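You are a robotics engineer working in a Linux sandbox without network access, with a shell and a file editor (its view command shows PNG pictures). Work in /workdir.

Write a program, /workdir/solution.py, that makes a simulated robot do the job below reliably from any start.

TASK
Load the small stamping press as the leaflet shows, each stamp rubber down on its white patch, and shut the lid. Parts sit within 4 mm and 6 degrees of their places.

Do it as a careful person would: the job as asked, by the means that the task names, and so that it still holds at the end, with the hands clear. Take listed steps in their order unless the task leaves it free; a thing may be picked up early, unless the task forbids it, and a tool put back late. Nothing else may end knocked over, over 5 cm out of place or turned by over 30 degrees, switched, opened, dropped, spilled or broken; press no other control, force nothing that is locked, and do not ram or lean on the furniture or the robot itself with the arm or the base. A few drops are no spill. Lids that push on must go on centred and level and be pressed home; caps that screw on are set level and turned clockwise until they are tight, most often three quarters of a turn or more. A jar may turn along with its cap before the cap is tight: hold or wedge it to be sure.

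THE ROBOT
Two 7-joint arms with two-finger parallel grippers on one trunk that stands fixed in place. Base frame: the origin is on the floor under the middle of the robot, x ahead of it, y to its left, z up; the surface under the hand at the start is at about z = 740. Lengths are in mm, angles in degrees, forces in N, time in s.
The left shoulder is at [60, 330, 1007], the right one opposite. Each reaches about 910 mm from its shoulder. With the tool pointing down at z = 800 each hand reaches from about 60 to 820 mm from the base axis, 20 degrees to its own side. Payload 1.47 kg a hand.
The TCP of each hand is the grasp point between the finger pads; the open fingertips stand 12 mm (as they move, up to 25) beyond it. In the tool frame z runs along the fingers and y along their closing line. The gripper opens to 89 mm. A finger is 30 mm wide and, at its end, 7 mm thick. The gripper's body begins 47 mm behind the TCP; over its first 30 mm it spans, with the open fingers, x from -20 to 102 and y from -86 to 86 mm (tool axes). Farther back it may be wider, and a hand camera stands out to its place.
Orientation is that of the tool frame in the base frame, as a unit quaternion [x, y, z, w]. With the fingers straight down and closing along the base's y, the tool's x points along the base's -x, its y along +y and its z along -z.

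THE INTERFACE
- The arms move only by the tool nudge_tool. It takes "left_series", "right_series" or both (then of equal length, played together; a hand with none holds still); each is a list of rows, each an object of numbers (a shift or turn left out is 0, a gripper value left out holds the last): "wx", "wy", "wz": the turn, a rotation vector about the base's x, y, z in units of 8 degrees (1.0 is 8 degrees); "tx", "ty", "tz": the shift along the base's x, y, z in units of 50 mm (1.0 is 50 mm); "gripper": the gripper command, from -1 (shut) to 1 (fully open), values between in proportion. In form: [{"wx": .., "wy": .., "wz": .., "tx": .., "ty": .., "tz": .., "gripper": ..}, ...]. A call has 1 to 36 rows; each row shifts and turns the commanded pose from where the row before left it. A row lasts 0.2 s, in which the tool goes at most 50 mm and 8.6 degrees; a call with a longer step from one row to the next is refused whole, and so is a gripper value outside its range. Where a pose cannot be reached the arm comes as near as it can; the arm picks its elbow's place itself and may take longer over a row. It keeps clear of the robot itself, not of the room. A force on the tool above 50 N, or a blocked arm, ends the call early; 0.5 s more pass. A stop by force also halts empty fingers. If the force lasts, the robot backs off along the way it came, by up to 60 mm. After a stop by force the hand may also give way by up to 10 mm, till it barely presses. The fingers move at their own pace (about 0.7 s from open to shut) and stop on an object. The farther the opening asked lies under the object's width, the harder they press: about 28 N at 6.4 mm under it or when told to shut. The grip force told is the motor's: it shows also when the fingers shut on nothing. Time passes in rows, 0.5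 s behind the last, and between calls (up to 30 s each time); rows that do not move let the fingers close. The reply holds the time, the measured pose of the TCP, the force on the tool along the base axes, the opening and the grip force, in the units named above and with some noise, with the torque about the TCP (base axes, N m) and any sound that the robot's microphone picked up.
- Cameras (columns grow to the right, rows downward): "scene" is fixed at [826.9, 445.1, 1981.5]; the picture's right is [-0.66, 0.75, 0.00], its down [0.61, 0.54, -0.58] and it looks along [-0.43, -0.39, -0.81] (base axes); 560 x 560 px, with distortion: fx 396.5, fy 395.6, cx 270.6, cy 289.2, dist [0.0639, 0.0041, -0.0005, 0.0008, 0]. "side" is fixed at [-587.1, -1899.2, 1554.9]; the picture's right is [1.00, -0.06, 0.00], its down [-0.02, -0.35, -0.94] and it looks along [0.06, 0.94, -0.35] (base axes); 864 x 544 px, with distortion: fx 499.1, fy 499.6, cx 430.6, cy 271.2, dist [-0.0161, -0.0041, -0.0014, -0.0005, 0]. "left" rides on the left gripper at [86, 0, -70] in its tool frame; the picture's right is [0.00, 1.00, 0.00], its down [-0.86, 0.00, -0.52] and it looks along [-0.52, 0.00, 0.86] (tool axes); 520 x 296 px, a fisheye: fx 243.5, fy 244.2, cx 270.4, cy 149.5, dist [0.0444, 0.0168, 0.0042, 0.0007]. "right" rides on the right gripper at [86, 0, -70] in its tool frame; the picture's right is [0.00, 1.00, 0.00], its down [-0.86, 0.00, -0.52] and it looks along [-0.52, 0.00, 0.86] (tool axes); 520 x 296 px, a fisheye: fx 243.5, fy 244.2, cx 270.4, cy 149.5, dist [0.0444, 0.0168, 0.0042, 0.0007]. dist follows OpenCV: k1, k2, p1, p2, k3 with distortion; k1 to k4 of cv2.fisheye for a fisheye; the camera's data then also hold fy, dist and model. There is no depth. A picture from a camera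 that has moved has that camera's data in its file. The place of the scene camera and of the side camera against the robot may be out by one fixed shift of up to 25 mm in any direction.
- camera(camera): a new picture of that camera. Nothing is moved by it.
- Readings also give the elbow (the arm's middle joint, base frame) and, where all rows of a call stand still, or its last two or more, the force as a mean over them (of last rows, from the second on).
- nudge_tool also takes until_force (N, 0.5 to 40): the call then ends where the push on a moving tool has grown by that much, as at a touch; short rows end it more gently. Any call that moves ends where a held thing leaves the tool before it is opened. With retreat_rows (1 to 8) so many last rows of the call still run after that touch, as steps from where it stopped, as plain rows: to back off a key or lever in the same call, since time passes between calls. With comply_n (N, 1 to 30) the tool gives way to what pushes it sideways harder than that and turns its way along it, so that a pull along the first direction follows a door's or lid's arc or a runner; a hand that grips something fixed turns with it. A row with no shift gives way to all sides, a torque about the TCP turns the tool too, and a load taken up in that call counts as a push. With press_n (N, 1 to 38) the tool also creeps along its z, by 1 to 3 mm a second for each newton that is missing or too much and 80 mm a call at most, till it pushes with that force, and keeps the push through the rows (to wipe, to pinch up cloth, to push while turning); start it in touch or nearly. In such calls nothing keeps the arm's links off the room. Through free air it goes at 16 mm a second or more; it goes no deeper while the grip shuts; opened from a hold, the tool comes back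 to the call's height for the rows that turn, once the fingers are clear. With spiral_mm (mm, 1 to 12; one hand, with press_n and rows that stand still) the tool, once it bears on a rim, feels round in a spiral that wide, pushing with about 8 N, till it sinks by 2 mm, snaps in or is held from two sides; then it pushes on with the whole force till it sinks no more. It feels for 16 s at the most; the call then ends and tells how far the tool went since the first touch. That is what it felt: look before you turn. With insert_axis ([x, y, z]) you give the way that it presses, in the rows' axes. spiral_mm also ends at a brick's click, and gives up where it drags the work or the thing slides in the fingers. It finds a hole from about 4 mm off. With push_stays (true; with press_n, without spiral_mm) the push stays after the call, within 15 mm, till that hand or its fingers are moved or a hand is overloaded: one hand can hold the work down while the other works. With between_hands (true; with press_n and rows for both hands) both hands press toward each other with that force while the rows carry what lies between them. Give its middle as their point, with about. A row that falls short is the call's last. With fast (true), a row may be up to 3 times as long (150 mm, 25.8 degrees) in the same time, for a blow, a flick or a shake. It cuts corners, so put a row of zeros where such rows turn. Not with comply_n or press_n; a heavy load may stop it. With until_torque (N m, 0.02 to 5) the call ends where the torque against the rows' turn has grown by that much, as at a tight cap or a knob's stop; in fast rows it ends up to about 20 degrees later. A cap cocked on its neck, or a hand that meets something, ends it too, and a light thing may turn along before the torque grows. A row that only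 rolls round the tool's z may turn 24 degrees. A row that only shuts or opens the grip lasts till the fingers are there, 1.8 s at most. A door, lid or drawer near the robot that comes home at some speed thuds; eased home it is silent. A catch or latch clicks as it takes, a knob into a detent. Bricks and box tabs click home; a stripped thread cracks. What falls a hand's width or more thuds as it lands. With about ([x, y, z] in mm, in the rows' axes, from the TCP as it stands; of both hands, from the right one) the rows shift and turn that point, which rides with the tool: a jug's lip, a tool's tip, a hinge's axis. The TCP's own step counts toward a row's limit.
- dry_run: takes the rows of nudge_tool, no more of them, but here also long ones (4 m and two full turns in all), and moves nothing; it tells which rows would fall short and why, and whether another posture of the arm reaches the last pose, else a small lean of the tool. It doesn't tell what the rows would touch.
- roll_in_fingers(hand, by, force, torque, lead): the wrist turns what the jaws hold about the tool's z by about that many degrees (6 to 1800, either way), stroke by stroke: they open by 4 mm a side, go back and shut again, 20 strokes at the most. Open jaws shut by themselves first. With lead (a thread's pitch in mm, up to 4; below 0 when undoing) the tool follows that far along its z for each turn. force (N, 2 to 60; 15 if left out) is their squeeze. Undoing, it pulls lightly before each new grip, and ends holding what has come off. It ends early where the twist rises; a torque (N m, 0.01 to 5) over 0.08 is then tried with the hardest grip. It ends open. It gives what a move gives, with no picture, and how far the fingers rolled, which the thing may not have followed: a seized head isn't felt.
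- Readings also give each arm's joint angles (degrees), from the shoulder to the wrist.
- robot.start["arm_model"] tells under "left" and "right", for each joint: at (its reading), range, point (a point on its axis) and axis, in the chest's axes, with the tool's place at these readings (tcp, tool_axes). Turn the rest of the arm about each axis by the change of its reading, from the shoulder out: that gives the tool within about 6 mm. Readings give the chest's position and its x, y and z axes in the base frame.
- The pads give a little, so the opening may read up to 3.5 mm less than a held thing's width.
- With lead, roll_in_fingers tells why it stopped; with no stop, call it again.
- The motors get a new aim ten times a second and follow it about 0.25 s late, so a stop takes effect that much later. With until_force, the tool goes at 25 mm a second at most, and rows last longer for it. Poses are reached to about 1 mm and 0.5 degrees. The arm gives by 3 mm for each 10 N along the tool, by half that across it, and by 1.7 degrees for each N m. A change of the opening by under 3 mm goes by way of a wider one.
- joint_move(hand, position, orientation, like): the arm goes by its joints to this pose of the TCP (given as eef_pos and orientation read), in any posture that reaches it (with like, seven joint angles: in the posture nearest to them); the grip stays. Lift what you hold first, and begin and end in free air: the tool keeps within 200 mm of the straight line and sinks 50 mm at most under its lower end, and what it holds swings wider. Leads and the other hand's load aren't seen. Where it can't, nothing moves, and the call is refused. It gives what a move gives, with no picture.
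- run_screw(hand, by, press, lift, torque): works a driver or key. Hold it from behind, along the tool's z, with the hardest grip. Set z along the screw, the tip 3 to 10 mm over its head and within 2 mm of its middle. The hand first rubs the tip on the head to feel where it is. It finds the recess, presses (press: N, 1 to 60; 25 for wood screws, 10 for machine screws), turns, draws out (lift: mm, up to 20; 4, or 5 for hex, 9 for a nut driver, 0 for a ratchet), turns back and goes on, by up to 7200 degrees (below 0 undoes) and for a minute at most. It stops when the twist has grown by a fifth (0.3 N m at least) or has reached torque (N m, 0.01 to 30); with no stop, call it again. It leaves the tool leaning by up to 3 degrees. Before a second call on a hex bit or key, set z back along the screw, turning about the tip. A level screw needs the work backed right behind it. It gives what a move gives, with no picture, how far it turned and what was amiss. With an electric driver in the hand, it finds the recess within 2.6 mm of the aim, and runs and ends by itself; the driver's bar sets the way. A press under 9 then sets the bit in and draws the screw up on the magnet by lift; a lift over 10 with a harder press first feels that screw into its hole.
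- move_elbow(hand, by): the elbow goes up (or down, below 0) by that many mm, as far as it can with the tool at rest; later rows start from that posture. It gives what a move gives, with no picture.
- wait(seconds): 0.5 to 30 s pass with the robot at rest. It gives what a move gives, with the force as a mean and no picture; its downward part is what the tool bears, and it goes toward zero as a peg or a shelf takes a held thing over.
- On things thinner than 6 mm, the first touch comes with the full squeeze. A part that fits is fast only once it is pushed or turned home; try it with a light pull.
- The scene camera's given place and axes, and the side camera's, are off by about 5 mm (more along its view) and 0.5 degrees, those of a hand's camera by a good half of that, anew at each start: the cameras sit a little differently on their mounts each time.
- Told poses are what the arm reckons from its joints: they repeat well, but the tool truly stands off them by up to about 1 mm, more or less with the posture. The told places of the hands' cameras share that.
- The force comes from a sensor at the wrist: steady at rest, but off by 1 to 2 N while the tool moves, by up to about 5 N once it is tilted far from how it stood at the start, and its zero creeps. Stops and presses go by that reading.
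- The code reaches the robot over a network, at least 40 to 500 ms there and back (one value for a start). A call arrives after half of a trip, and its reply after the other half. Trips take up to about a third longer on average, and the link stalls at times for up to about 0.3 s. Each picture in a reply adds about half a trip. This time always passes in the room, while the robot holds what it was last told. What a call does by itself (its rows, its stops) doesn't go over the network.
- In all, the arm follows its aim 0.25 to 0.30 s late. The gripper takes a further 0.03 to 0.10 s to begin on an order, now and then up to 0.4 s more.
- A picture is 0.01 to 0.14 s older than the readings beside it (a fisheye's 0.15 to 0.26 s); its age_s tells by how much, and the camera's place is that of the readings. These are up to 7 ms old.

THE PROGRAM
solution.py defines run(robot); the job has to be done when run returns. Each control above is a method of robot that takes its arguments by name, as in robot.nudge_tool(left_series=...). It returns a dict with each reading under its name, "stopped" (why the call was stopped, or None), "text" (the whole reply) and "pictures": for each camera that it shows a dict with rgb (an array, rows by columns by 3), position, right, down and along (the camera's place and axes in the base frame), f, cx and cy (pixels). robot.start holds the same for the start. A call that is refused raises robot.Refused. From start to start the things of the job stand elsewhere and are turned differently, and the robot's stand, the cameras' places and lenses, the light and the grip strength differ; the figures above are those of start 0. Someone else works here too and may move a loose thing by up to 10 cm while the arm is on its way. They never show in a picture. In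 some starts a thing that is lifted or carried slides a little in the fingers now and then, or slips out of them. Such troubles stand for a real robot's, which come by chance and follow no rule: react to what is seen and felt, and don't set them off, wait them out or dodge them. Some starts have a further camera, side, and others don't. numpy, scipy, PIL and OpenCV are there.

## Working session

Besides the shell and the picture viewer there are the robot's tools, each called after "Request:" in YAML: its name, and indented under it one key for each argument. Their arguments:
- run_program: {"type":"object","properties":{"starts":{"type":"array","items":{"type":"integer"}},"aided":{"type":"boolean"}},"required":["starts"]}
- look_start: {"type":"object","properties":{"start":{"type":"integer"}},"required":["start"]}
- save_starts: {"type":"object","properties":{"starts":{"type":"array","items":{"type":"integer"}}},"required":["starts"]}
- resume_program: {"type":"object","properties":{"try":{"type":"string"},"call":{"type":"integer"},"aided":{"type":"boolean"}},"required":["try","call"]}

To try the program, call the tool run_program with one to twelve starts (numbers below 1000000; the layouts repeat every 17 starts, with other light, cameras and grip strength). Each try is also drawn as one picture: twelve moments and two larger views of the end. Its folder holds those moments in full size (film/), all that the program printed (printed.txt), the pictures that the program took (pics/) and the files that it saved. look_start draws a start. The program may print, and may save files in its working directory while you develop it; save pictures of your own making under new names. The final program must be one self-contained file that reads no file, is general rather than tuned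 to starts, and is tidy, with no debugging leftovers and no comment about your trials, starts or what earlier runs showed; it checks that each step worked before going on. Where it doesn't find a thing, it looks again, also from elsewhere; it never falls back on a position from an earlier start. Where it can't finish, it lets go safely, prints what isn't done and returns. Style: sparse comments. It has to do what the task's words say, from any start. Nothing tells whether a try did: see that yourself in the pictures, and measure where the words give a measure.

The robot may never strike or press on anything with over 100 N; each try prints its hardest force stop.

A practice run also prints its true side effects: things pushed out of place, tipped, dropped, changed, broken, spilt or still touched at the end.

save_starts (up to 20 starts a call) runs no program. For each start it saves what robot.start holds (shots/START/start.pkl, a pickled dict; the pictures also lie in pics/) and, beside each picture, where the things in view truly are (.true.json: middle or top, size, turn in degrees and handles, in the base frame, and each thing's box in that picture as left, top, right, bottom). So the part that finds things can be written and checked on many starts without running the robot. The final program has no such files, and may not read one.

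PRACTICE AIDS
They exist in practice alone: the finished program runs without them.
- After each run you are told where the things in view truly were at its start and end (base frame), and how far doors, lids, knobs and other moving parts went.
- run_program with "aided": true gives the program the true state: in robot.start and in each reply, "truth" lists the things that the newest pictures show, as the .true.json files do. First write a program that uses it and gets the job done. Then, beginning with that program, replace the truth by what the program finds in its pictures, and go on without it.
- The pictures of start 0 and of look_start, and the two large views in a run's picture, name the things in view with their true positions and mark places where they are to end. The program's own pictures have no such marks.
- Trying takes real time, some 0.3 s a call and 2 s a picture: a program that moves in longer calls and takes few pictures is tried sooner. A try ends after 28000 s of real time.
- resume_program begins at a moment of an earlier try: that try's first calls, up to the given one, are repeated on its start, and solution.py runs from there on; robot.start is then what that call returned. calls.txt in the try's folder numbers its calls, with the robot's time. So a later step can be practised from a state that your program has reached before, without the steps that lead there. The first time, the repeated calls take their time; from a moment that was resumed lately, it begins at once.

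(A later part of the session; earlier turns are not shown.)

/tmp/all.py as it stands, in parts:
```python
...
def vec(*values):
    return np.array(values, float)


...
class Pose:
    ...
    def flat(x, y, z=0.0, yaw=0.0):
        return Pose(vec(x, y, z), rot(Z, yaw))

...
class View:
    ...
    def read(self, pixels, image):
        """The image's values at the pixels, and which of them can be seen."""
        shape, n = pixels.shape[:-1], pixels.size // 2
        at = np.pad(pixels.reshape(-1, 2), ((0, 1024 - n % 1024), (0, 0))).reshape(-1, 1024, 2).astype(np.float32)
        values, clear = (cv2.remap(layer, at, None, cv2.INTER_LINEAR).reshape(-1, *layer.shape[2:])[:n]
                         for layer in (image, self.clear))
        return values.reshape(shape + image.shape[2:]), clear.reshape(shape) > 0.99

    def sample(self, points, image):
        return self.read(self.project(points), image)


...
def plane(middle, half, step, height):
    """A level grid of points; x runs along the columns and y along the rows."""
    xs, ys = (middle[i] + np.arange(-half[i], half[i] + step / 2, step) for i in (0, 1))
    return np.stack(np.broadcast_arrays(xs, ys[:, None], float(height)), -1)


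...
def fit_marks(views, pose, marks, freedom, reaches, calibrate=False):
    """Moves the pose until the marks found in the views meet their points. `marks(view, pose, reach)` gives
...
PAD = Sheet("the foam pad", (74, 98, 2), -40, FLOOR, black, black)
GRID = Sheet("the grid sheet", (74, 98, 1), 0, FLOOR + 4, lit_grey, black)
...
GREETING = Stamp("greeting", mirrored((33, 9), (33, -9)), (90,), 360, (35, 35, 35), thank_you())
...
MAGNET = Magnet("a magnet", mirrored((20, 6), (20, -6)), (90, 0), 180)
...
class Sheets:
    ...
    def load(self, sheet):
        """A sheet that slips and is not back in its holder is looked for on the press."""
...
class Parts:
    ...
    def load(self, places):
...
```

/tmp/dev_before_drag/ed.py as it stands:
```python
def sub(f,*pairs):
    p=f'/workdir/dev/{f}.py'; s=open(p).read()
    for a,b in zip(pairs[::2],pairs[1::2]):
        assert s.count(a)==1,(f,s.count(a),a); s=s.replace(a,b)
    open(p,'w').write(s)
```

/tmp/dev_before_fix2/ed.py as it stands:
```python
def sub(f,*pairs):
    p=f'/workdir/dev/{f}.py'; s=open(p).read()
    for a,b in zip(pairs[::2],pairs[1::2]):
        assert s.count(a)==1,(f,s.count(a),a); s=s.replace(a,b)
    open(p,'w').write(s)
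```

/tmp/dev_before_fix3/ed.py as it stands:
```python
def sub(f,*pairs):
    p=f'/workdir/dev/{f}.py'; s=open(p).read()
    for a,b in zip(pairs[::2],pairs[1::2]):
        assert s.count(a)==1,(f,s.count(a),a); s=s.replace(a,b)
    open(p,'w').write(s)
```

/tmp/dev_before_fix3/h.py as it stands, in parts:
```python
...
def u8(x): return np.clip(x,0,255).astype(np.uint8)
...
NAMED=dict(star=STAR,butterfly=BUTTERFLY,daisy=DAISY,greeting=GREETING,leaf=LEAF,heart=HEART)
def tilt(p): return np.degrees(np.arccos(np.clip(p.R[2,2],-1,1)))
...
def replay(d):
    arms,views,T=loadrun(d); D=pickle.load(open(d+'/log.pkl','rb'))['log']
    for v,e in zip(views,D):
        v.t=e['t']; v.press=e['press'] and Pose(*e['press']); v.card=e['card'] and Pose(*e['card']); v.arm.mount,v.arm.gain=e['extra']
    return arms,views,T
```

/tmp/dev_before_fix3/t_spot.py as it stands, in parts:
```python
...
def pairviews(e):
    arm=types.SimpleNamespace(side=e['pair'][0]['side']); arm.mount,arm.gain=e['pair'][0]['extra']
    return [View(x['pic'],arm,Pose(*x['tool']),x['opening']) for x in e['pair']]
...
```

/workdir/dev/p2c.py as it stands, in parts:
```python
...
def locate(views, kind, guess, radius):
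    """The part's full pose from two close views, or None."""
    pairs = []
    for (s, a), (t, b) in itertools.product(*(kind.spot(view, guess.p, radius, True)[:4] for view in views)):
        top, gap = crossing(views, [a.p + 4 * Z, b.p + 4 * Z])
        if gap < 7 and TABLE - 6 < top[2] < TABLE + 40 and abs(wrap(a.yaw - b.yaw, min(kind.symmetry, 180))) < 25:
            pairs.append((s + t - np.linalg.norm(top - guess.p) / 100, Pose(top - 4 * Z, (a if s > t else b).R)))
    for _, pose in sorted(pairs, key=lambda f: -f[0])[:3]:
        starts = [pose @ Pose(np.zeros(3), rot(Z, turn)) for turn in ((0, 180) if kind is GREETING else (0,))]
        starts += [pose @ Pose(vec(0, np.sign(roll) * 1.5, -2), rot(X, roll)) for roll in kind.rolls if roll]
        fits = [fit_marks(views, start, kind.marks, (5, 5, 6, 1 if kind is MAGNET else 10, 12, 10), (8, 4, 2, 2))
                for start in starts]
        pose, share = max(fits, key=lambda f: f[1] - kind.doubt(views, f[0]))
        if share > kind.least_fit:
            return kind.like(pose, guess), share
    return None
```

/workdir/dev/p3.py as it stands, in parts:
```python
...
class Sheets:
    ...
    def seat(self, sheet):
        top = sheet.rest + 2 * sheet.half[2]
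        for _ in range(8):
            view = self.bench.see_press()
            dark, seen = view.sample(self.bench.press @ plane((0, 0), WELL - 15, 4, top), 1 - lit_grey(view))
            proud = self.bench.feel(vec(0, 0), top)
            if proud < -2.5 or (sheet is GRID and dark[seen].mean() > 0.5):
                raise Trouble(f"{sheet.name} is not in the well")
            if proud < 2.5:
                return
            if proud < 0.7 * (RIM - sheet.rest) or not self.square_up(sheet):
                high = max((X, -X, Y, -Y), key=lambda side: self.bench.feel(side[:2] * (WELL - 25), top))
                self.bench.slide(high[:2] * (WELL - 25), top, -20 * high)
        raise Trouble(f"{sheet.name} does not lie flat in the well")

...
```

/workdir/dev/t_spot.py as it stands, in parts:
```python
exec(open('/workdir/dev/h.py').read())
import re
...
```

```bash
cd /workdir && cat > /tmp/e6.py <<'E'
exec(open('/workdir/dev/t_spot.py').read())
D=pickle.load(open('/tmp/close.pkl','rb'))
for name,axis in (('greeting',3),('leaf',4)):
  for free in (10,3,1.5):
    out=[]
    for e in [e for e in D if e['name']==name][::1]:
        k=NAMED[name]; fr=[5,5,6,10,12,10]; fr[axis]=free
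        p,s=fit_marks(pairviews(e),Pose.flat(*e['p'],e['yaw']),k.marks,fr,(8,4,2,2))
        out.append((round(tilt(p),1),round(s,2)))
    print(name,free,np.percentile([o[0] for o in out],[50,90]),sorted(out)[-5:],np.mean([o[1] for o in out]))
E
python3 /tmp/e6.py; awk '$1>=377 && $1<1100' runs/070_start252/trace.txt | grep -v "track\|landed\|refit\|release\|hover" | cut -c1-170
```

```text
greeting 10 [0.95 3.91] [(np.float64(4.4), np.float64(0.95)), (np.float64(4.7), np.float64(0.83)), (np.float64(4.7), np.float64(0.97)), (np.float64(5.8), np.float64(0.95)), (np.float64(7.8), np.float64(0.86))] 0.965
greeting 3 [0.9  3.51] [(np.float64(3.9), np.float64(0.98)), (np.float64(4.1), np.float64(0.95)), (np.float64(4.5), np.float64(0.83)), (np.float64(5.5), np.float64(0.95)), (np.float64(6.5), np.float64(0.89))] 0.9652222222222223
greeting 1.5 [0.8  2.73] [(np.float64(3.3), np.float64(0.97)), (np.float64(3.5), np.float64(0.97)), (np.float64(3.5), np.float64(0.98)), (np.float64(3.7), np.float64(0.84)), (np.float64(4.7), np.float64(0.95))] 0.9658888888888888
leaf 10 [1.6  2.92] [(np.float64(3.6), np.float64(0.97)), (np.float64(3.8), np.float64(0.88)), (np.float64(4.1), np.float64(0.9)), (np.float64(4.8), np.float64(0.88)), (np.float64(5.3), np.float64(0.88))] 0.9518840579710146
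leaf 3 [1.5  2.72] [(np.float64(3.1), np.float64(0.88)), (np.float64(3.4), np.float64(0.97)), (np.float64(3.5), np.float64(0.89)), (np.float64(3.7), np.float64(0.89)), (np.float64(4.1), np.float64(0.87))] 0.9514492753623189
leaf 1.5 [1.2 2.2] [(np.float64(2.4), np.float64(0.89)), (np.float64(2.7), np.float64(0.96)), (np.float64(2.8), np.float64(0.87)), (np.float64(2.8), np.float64(0.9)), (np.float64(2.9), np.float64(0.89))] 0.951304347826087
377 card [-17.7 -17.6  -0. ] 0.17  r o88.7
377 known [('e sta', 0.91, 698.0, 236.0), ('e but', 0.91, 698.0, 301.0), ('e gre', 0.87, 630.0, 250.0), ('magne', 0.96, 490.0, 282.0), ('magne', 0.95, 553.0, 286.0), ('ma
409 inspect a magnet [490.1 284.5 751.4] -129 [-0.  0.  1.] 1.0  l o88.7
425 down 0.70 12 21 0.00  l o20.3
428 held  l o12.0
447 put [-0.5 -0.7  0.3] [-0.8  0.5 -0.1]  l o12.0 |teal m hand[-0.5  0.2 25. ] y0 t1
452 sits a magnet 2.9 0.84 0.00 -0.38 
458 inspect a magnet [ 464.6 -124.4  752.5] -73 [-0. -0.  1.] 1.0  l o17.3
458 sits a magnet 1.8 0.48 -0.77 -0.62 
466 inspect a magnet [553.1 287.1 750.9] -167 [-0. -0.  1.] 1.0  l o16.7
480 down 1.4 12 21 0.00  l o21.3
486 miss the fingers got no hold of a magnet 
491 inspect a magnet None  l o20.7
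498 inspect a magnet None  l o20.7
506 inspect a magnet None  l o20.7
511 around [553.1 287.1] [('e sta', 0.91, 698.0, 236.0), ('e but', 0.91, 698.0, 301.0), ('e gre', 0.87, 630.0, 250.0), ('magne', 0.95, 756.0, 317.0), ('e dai', 0.91, 698.
527 inspect a magnet [758.1 315.8 744.1] -126 [-0. -0.  1.] 1.0  l o88.7
543 down 5.7 12 21 0.00  l o21.3
545 miss the fingers got no hold of a magnet 
553 inspect a magnet [757.9 316.  744. ] -126 [ 0. -0.  1.] 0.99  l o21.3
569 down 0.15 12 17 2.5  l o17.3
571 held  l o12.0 |star r hand[-98.7  -1.8 -33.1] y36 t180 |heart  hand[ -72.1 -109.4  -17.6] y36 t180 |teal m hand[ -72.8 -176.8  -17.9] y-39 t0
588 put [-0.1 -0.6  0.1] [-0.1  0.8  0.2]  l o12.0 |teal m hand[-14.4  -0.1  24.7] y-0 t0
602 inspect a magnet [409.  277.7 742.7] -126 [-0. -0.  1.] 1.0  l o16.7
614 down 1.5 12 21 0.00  l o20.7
616 held  l o12.0
636 put [-0.4  0.7  0.5] [-0.1  0.2 -0.4]  l o12.0 |teal m hand[-1.9  0.2 25.2] y0 t0
641 sits a magnet 1.4 0.31 0.00 -0.44  |teal m [ 11.   69.6 753. ] y-179 t0
648 inspect a magnet [572.5 360.8 750.6] 15 [-0. -0.  1.] 1.0  l o17.3
665 down 1.3 12 21 0.00  l o20.7
667 held  l o12.0 |teal m hand[-1.5 -0.7 24.6] y-0 t0
686 put [-0.1  0.9  1.6] [-0.2  1.1 -0.4]  l o12.0 |small  [  3.5   0.  749. ] y0 t0 |teal m hand[-47.6  33.1  26.3] y-90 t0 |teal m hand[-0.2  0.3 26.3] y0 t0 |teal m ha
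691 sits a magnet 4.2 0.14 0.00 -0.85 
700 inspect a magnet [479.5 -24.9 752.7] 17 [0. 0. 1.] 1.0  l o17.3
700 sits a magnet 1.9 0.50 -0.59 -0.77 
706 around [517.5 -61.6] [('e sta', 0.91, 698.0, 236.0), ('e but', 0.91, 698.0, 301.0), ('e gre', 0.87, 630.0, 250.0), ('e dai', 0.91, 698.0, 363.0), ('e hea', 0.92, 630.
719 around [620. 220.] [('e sta', 0.91, 698.0, 236.0), ('e hea', 0.92, 630.0, 321.0), ('e lea', 0.87, 628.0, 373.0), ('e sta', 0.56, 489.0, -132.0), ('e hea', 0.56, 461.0
731 around [580. 430.] [('e sta', 0.91, 698.0, 236.0), ('e hea', 0.92, 630.0, 321.0), ('e lea', 0.87, 628.0, 373.0), ('e sta', 0.56, 489.0, -132.0), ('e hea', 0.56, 461.0
744 around [420. 280.] [('e sta', 0.91, 698.0, 236.0), ('e hea', 0.92, 630.0, 321.0), ('e lea', 0.87, 628.0, 373.0), ('e sta', 0.56, 489.0, -132.0), ('e hea', 0.56, 461.0
757 around [720.  60.] [('e sta', 0.91, 698.0, 236.0), ('e hea', 0.92, 630.0, 321.0), ('e lea', 0.87, 628.0, 373.0), ('e sta', 0.56, 489.0, -132.0), ('e hea', 0.56, 461.0
769 around [430.  20.] [('e sta', 0.91, 698.0, 236.0), ('e hea', 0.92, 630.0, 321.0), ('e lea', 0.87, 628.0, 373.0), ('e sta', 0.56, 489.0, -132.0), ('e hea', 0.56, 461.0
781 tab 0.00 1.0 0.00  l o88.7
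781 tab 178.0 0.00 0.00  l o88.7
785 tab 0.00 1.0 0.00  l o88.7
785 tab 178.0 0.00 0.00  l o88.7
792 tab 0.00 1.0 0.00  l o88.7
792 tab 178.0 1.0 0.99  l o88.7
809 tab 1 45 [ 0.3 -0.4  0.2]  r o61.6
825 swing 45.0 None [-0.5 -1.3 -0. ]  r o48.1 |small  [  3.5   0.  749. ] y0 t0
828 around [434.4 216.2] [('e sta', 0.91, 698.0, 236.0), ('e hea', 0.92, 630.0, 321.0), ('e sta', 0.56, 489.0, -132.0), ('e hea', 0.56, 461.0, -53.0), ('e but', 0.95, 695
839 around [447.9 169.5] [('e sta', 0.91, 698.0, 236.0), ('e sta', 0.56, 489.0, -132.0), ('e hea', 0.56, 461.0, -53.0), ('e but', 0.95, 695.0, 300.0), ('e dai', 0.93, 695
853 inspect a magnet [433.5 221.  744.2] -18 [-0. -0.  1.] 0.95  l o88.7
865 down -0.36 12 21 0.00  l o21.3
868 held  l o12.0 |magnet hand[165.5 242.3  19.2] y-55 t0
879 put [0.  0.3 0.2] [0.4 0.3 0.1]  l o12.0 |teal m hand[-1.2 -0.3 24.6] y-0 t0
907 swing 178.0 None [-0.1 -0.5  0.8]  r o48.1
916 tab 0.00 1.0 0.00  r o88.7
916 tab 178.0 1.0 1.00  r o88.7
925 inspect a magnet [425.2 285.4 742.8] -18 [0. 0. 1.] 0.97  l o17.3
936 down 1.2 12 21 0.00  l o21.3
939 held  l o12.0 |teal m hand[-0.7  0.2 24.7] y-0 t0
957 put [-0.3  0.2 -0. ] [ 0.3  0.8 -0.2]  l o12.0 |teal m hand[-1.   0.1 24.7] y-0 t0 |teal m hand[-134.4   32.2   25.2] y90 t0 |teal m hand[-86.5  -1.1  24.9] y-0 t0 |t
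962 sits a magnet 0.64 0.11 0.00 -0.16 
968 sits a magnet 3.2 0.25 -0.77 -2.8 
974 inspect a magnet [ 460.5 -124.6  753. ] -73 [-0.  0.  1.] 1.0  l o88.7
974 sits a magnet 3.7 0.40 -0.32 -3.3 
974 sits a magnet 1.5 0.20 0.00 -0.88 
974 sits a magnet 4.1 0.18 -0.59 -0.04 
982 inspect a magnet [480.7 -24.4 752.6] 18 [0. 0. 1.] 1.0  l o88.7
982 sits a magnet 3.3 0.55 -0.71 -1.0 
982 sits a magnet 1.1 0.44 0.00 0.05 
991 inspect a magnet [ 460.4 -124.2  752.6] -73 [-0.  0.  1.] 1.0  l o88.7
1006 down 2.1 12 21.0 0.00  l o20.7
1009 held  l o12.0 |teal m hand[ -88.7 -134.7   26.6] y90 t0 |teal m hand[-90.1 -49.2  26.6] y90 t0 |teal m hand[-1.8  0.2 26.3] y-0 t0 |lilac  hand[-26.4 -89.1  29.4] y-
1013 put [-0.3  0.1  0.1] [ 0.7  0.2 -0.4]  l o12.0 |teal m hand[-1.5 -0.4 26.2] y-0 t0
1019 sits a magnet 1.0 0.18 0.00 -0.65 
1026 inspect a magnet [480.3 -24.7 752.7] 18 [0. 0. 1.] 1.0  l o17.3
1041 down 2.1 12 21.0 0.00  l o20.7
1044 held  l o12.0
1048 put [-0.3  0.4 -0.5] [ 0.   0.8 -0.3]  l o12.0
1053 sits a magnet 1.7 0.54 0.00 -0.52 
1060 sits a magnet 2.2 0.58 0.00 -1.5 
1060 sits a magnet 1.4 0.56 0.00 0.42 
1060 sits a magnet 0.74 0.51 0.00 0.23 
1060 sits a magnet 3.6 0.50 0.00 0.19 
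1068 inspect a magnet [480.4 -25.  752.5] 18 [0. 0. 1.] 1.0  l o88.7
1068 sits a magnet 2.6 0.89 -0.85 -0.65 
1074 card [-17.8 -17.6   0. ] 0.18  r o88.7
1082 inspect the star stamp [695.1 234.6 753.4] -90 [0. 0. 1.] 1.0  l o88.7
1099 down -1.8 29 38 0.00  l o37.6
```

```bash
cd /workdir && grep -H "feel" runs/070_start249/trace.txt runs/034_start73/trace.txt runs/036_start87/trace.txt runs/041_start120/trace.txt | cut -c1-120; python3 - <<'E'
import glob,re,numpy as np
A=[]
for f in sorted(glob.glob('/workdir/runs/*/trace.txt')):
    k=None
    for l in open(f):
        if ' pinch ' in l:
            o=float(re.search(r' o([\d.]+)',l).group(1)); k='pad' if o>3 else 'thin'
        elif ' feel [0. 0.]' in l and k=='pad': A.append((float(l.split(']')[1].split()[0]),f[14:-10]))
print(sorted(A)[:22])
E
sed -n 1,60p runs/070_start249/trace.txt | cut -c1-150
```

```text
runs/070_start249/trace.txt:199 feel [0. 0.] -2.3  r o0.0
runs/070_start249/trace.txt:298 feel [0. 0.] -2.7  r o0.0
runs/034_start73/trace.txt:162 feel [0. 0.] -2.0  r o0.0
runs/034_start73/trace.txt:256 feel [0. 0.] -2.4  r o0.0
runs/036_start87/trace.txt:201 feel [0. 0.] -1.6  r o0.0
runs/036_start87/trace.txt:308 feel [0. 0.] -2.1  r o0.0
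runs/041_start120/trace.txt:142 feel [0. 0.] 2.7  r o0.0
runs/041_start120/trace.txt:152 feel [50.  0.] -4.7  r o0.0
runs/041_start120/trace.txt:160 feel [-50.  -0.] 10.8  r o0.0
runs/041_start120/trace.txt:170 feel [ 0. 74.] 2.7  r o0.0
runs/041_start120/trace.txt:184 feel [ -0. -74.] 2.7  l o0.0
runs/041_start120/trace.txt:219 feel [0. 0.] 4.1  r o0.0
runs/041_start120/trace.txt:230 feel [50.  0.] -4.9  r o0.0
runs/041_start120/trace.txt:238 feel [-50.  -0.] 11.1  r o0.0
runs/041_start120/trace.txt:247 feel [ 0. 74.] 4.4  r o0.0
runs/041_start120/trace.txt:262 feel [ -0. -74.] 4.6  l o0.0
runs/041_start120/trace.txt:297 feel [0. 0.] 5.5  r o0.0
runs/041_start120/trace.txt:306 feel [50.  0.] -0.34  r o0.0
runs/041_start120/trace.txt:314 feel [-50.  -0.] 11.5  r o0.0
runs/041_start120/trace.txt:323 feel [ 0. 74.] 5.7  r o0.0
runs/041_start120/trace.txt:336 feel [ -0. -74.] 5.4  l o0.0
runs/041_start120/trace.txt:371 feel [0. 0.] 6.4  r o0.0
runs/041_start120/trace.txt:380 feel [50.  0.] 1.2  r o0.0
runs/041_start120/trace.txt:388 feel [-50.  -0.] 11.7  r o0.0
runs/041_start120/trace.txt:396 feel [ 0. 74.] 6.5  r o0.0
runs/041_start120/trace.txt:409 feel [ -0. -74.] 6.4  l o0.0
runs/041_start120/trace.txt:444 feel [0. 0.] -0.94  r o0.0
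runs/041_start120/trace.txt:505 feel [0. 0.] 8.5  r o0.0
runs/041_start120/trace.txt:555 feel [0. 0.] 4.2  r o0.0
runs/041_start120/trace.txt:564 feel [50.  0.] 4.1  r o0.0
runs/041_start120/trace.txt:573 feel [-50.  -0.] 4.4  r o0.0
runs/041_start120/trace.txt:581 feel [ 0. 74.] 8.0  r o0.0
runs/041_start120/trace.txt:596 feel [ -0. -74.] -0.84  l o0.0
runs/041_start120/trace.txt:628 feel [0. 0.] -2.1  l o0.0
[(-5.1, '039_start111'), (-5.1, '039_start112'), (-4.6, '040_start121'), (-4.5, '039_start113'), (-4.5, '039_start114'), (-4.3, '041_start119'), (-4.1, '039_start117'), (-2.3, '070_start249'), (-2.0, '034_start73'), (-1.6, '036_start87'), (-1.5, '036_start91'), (-1.5, '042_start120'), (-1.2, '035_start71'), (-1.2, '036_start97'), (-1.1, '032_start66'), (-1.1, '036_start86'), (-1.1, '043_start124'), (-1.1, '054_start215'), (-1.1, '069_start242'), (-1.0, '032_start58'), (-1.0, '035_start90'), (-1.0, '037_start106')]
82 tray [623.3 509.4 765. ] 179.7 0.87 
90 track False 0.99 0.39 -0.01  r o88.8
90 tab 0.00 1.0 0.00  r o88.8
90 tab 178.0 0.40 0.38  r o88.8
94 track False 1.0 0.59 0.09  r o88.8
94 tab 0.00 1.0 0.00  r o88.8
94 tab 178.0 0.00 0.00  r o88.8
101 track False 1.0 0.52 -0.15  r o88.8
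101 tab 0.00 1.0 0.00  r o88.8
101 tab 178.0 1.0 1.00  r o88.8
127 pinch None  r o3.9
132 out  r o3.9 |thick  hand[-0.7  0.1 73.6] y88 t90
REFUSED joint_move it found no way there; nothing moved
REFUSED joint_move it found no way there; nothing moved
143 track False 0.91 1.9 0.11  r o3.9
143 hover  r o3.9 |thick  hand[ 0.7  2.9 74.7] y83 t50
155 side 12.7  r o3.9 |thick  [ -9.2  -6.5 818. ] y-7 t50
158 pushed -0.19  r o3.9
158 pushed -0.19  r o3.9
158 pushed -0.19  r o3.9
162 floor 0.67  r o3.9 |thick  [ -9.1   0.8 802. ] y1 t49
176 ladder 5.7  r o50.4 |thick  [ -2.8   0.4 764. ] y0 t14
179 ladder  r o50.4 |thick  [  0.3   0.2 746. ] y0 t0
188 track False 0.99 1.6 -0.03  r o88.8
199 feel [0. 0.] -2.3  r o0.0
226 pinch None  r o1.5 |lilac  hand[-1.9 37.5 87.1] y90 t89 |magnet hand[-0.9 -0.8 69.9] y90 t90
230 out  r o1.5 |magnet hand[-1.6 -0.5 69. ] y-76 t90
238 track False 1.0 1.4 0.05  r o1.5
238 hover  r o1.5 |magnet hand[-0.7  1.8 69.2] y82 t51
254 side 14.1  r o1.5 |magnet [ -6.1  -6.7 821. ] y-8 t50
257 pushed -0.70  r o1.5
257 pushed -0.70  r o1.5
257 pushed -0.70  r o1.5
261 floor 4.6  r o1.5 |magnet [ -6.    0.6 805. ] y0 t49
274 ladder 4.5  r o49.5 |magnet [ -1.8   0.6 764. ] y0 t12 |thick  [ -0.6  -0.1 746. ] y0 t0
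277 ladder  r o49.5 |magnet [  0.1   1.2 749. ] y0 t0
286 track False 0.99 1.4 -0.06  r o88.5
298 feel [0. 0.] -2.7  r o0.0
END fo0.6 gr1.2 li214.5/y97/t89 te356.5/y-17 te322.2/y-17 te268.4/y73 te200.3/y73 st362.9/y105 bu473.9/y120 da526.7/y105 gr304.3/y105 le477.4/y85 he41
```

```bash
cd /workdir && python3 - <<'E'
exec(open('dev/h.py').read())
arms,views,T=replay('runs/070_start255')
vs=[v for v in views if 955<v.t<975]
print([(round(v.t),v.tag) for v in vs])
ims=[]
for v in vs:
    ims.append(u8(v.rgb))
c=vec(606,211,752)
crop=[u8(v.sample(plane(c,(37,37),0.25,756),v.rgb)[0])[:296,:296] for v in vs]
im=np.vstack([np.hstack([a,b]) for a,b in zip(ims,crop)])
cv2.imwrite('v/a.png',im[...,::-1])
E
```

```text
[(959, 'look_over'), (965, 'look_over'), (972, 'look_over')]
```

View /workdir/v/a.png

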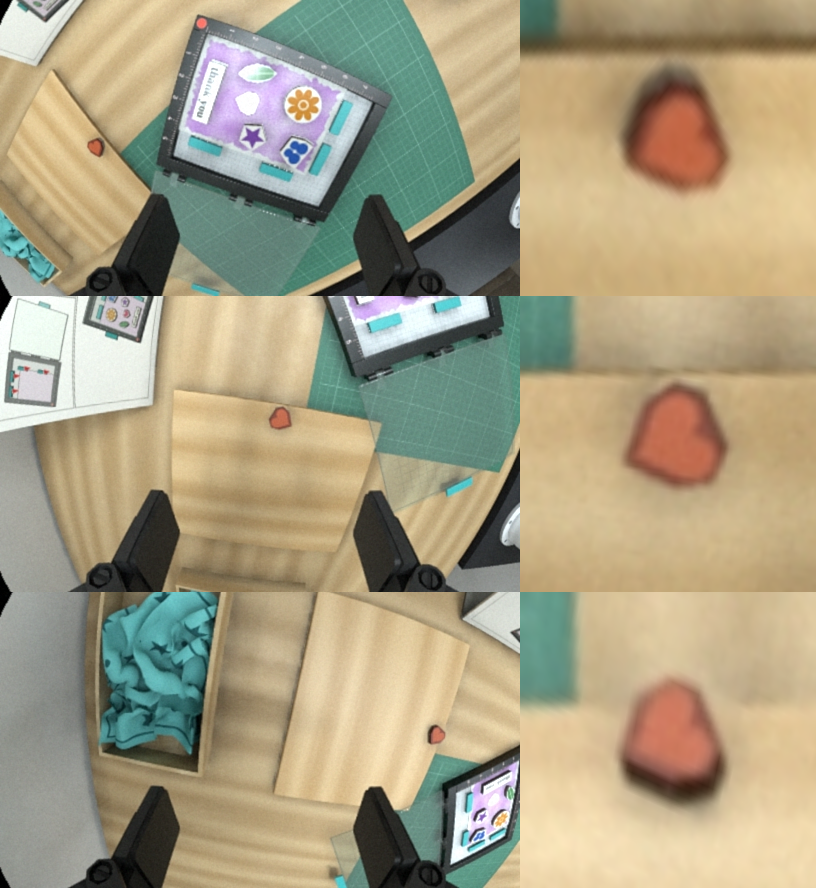

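```bash
cd /workdir && python3 - <<'E'
exec(open('dev/ed.py').read())
sub('p3','if proud < -2.5 or (sheet is GRID and dark[seen].mean() > 0.5):','if proud < -3.3 if sheet is PAD else dark[seen].mean() > 0.5:')
sub('p2c','''        fits = [fit_marks(views, start, kind.marks, (5, 5, 6, 1 if kind is MAGNET else 10, 12, 10), (8, 4, 2, 2))
                for start in starts]
''','''        freedom = 5, 5, 6, {MAGNET: 1, GREETING: 2.5}.get(kind, 10), 12, 10
        fits = [fit_marks(views, start, kind.marks, freedom, (8, 4, 2, 2)) for start in starts]
''')
E
sh mk.sh dev/x3.py
```

```text
(no output)
```

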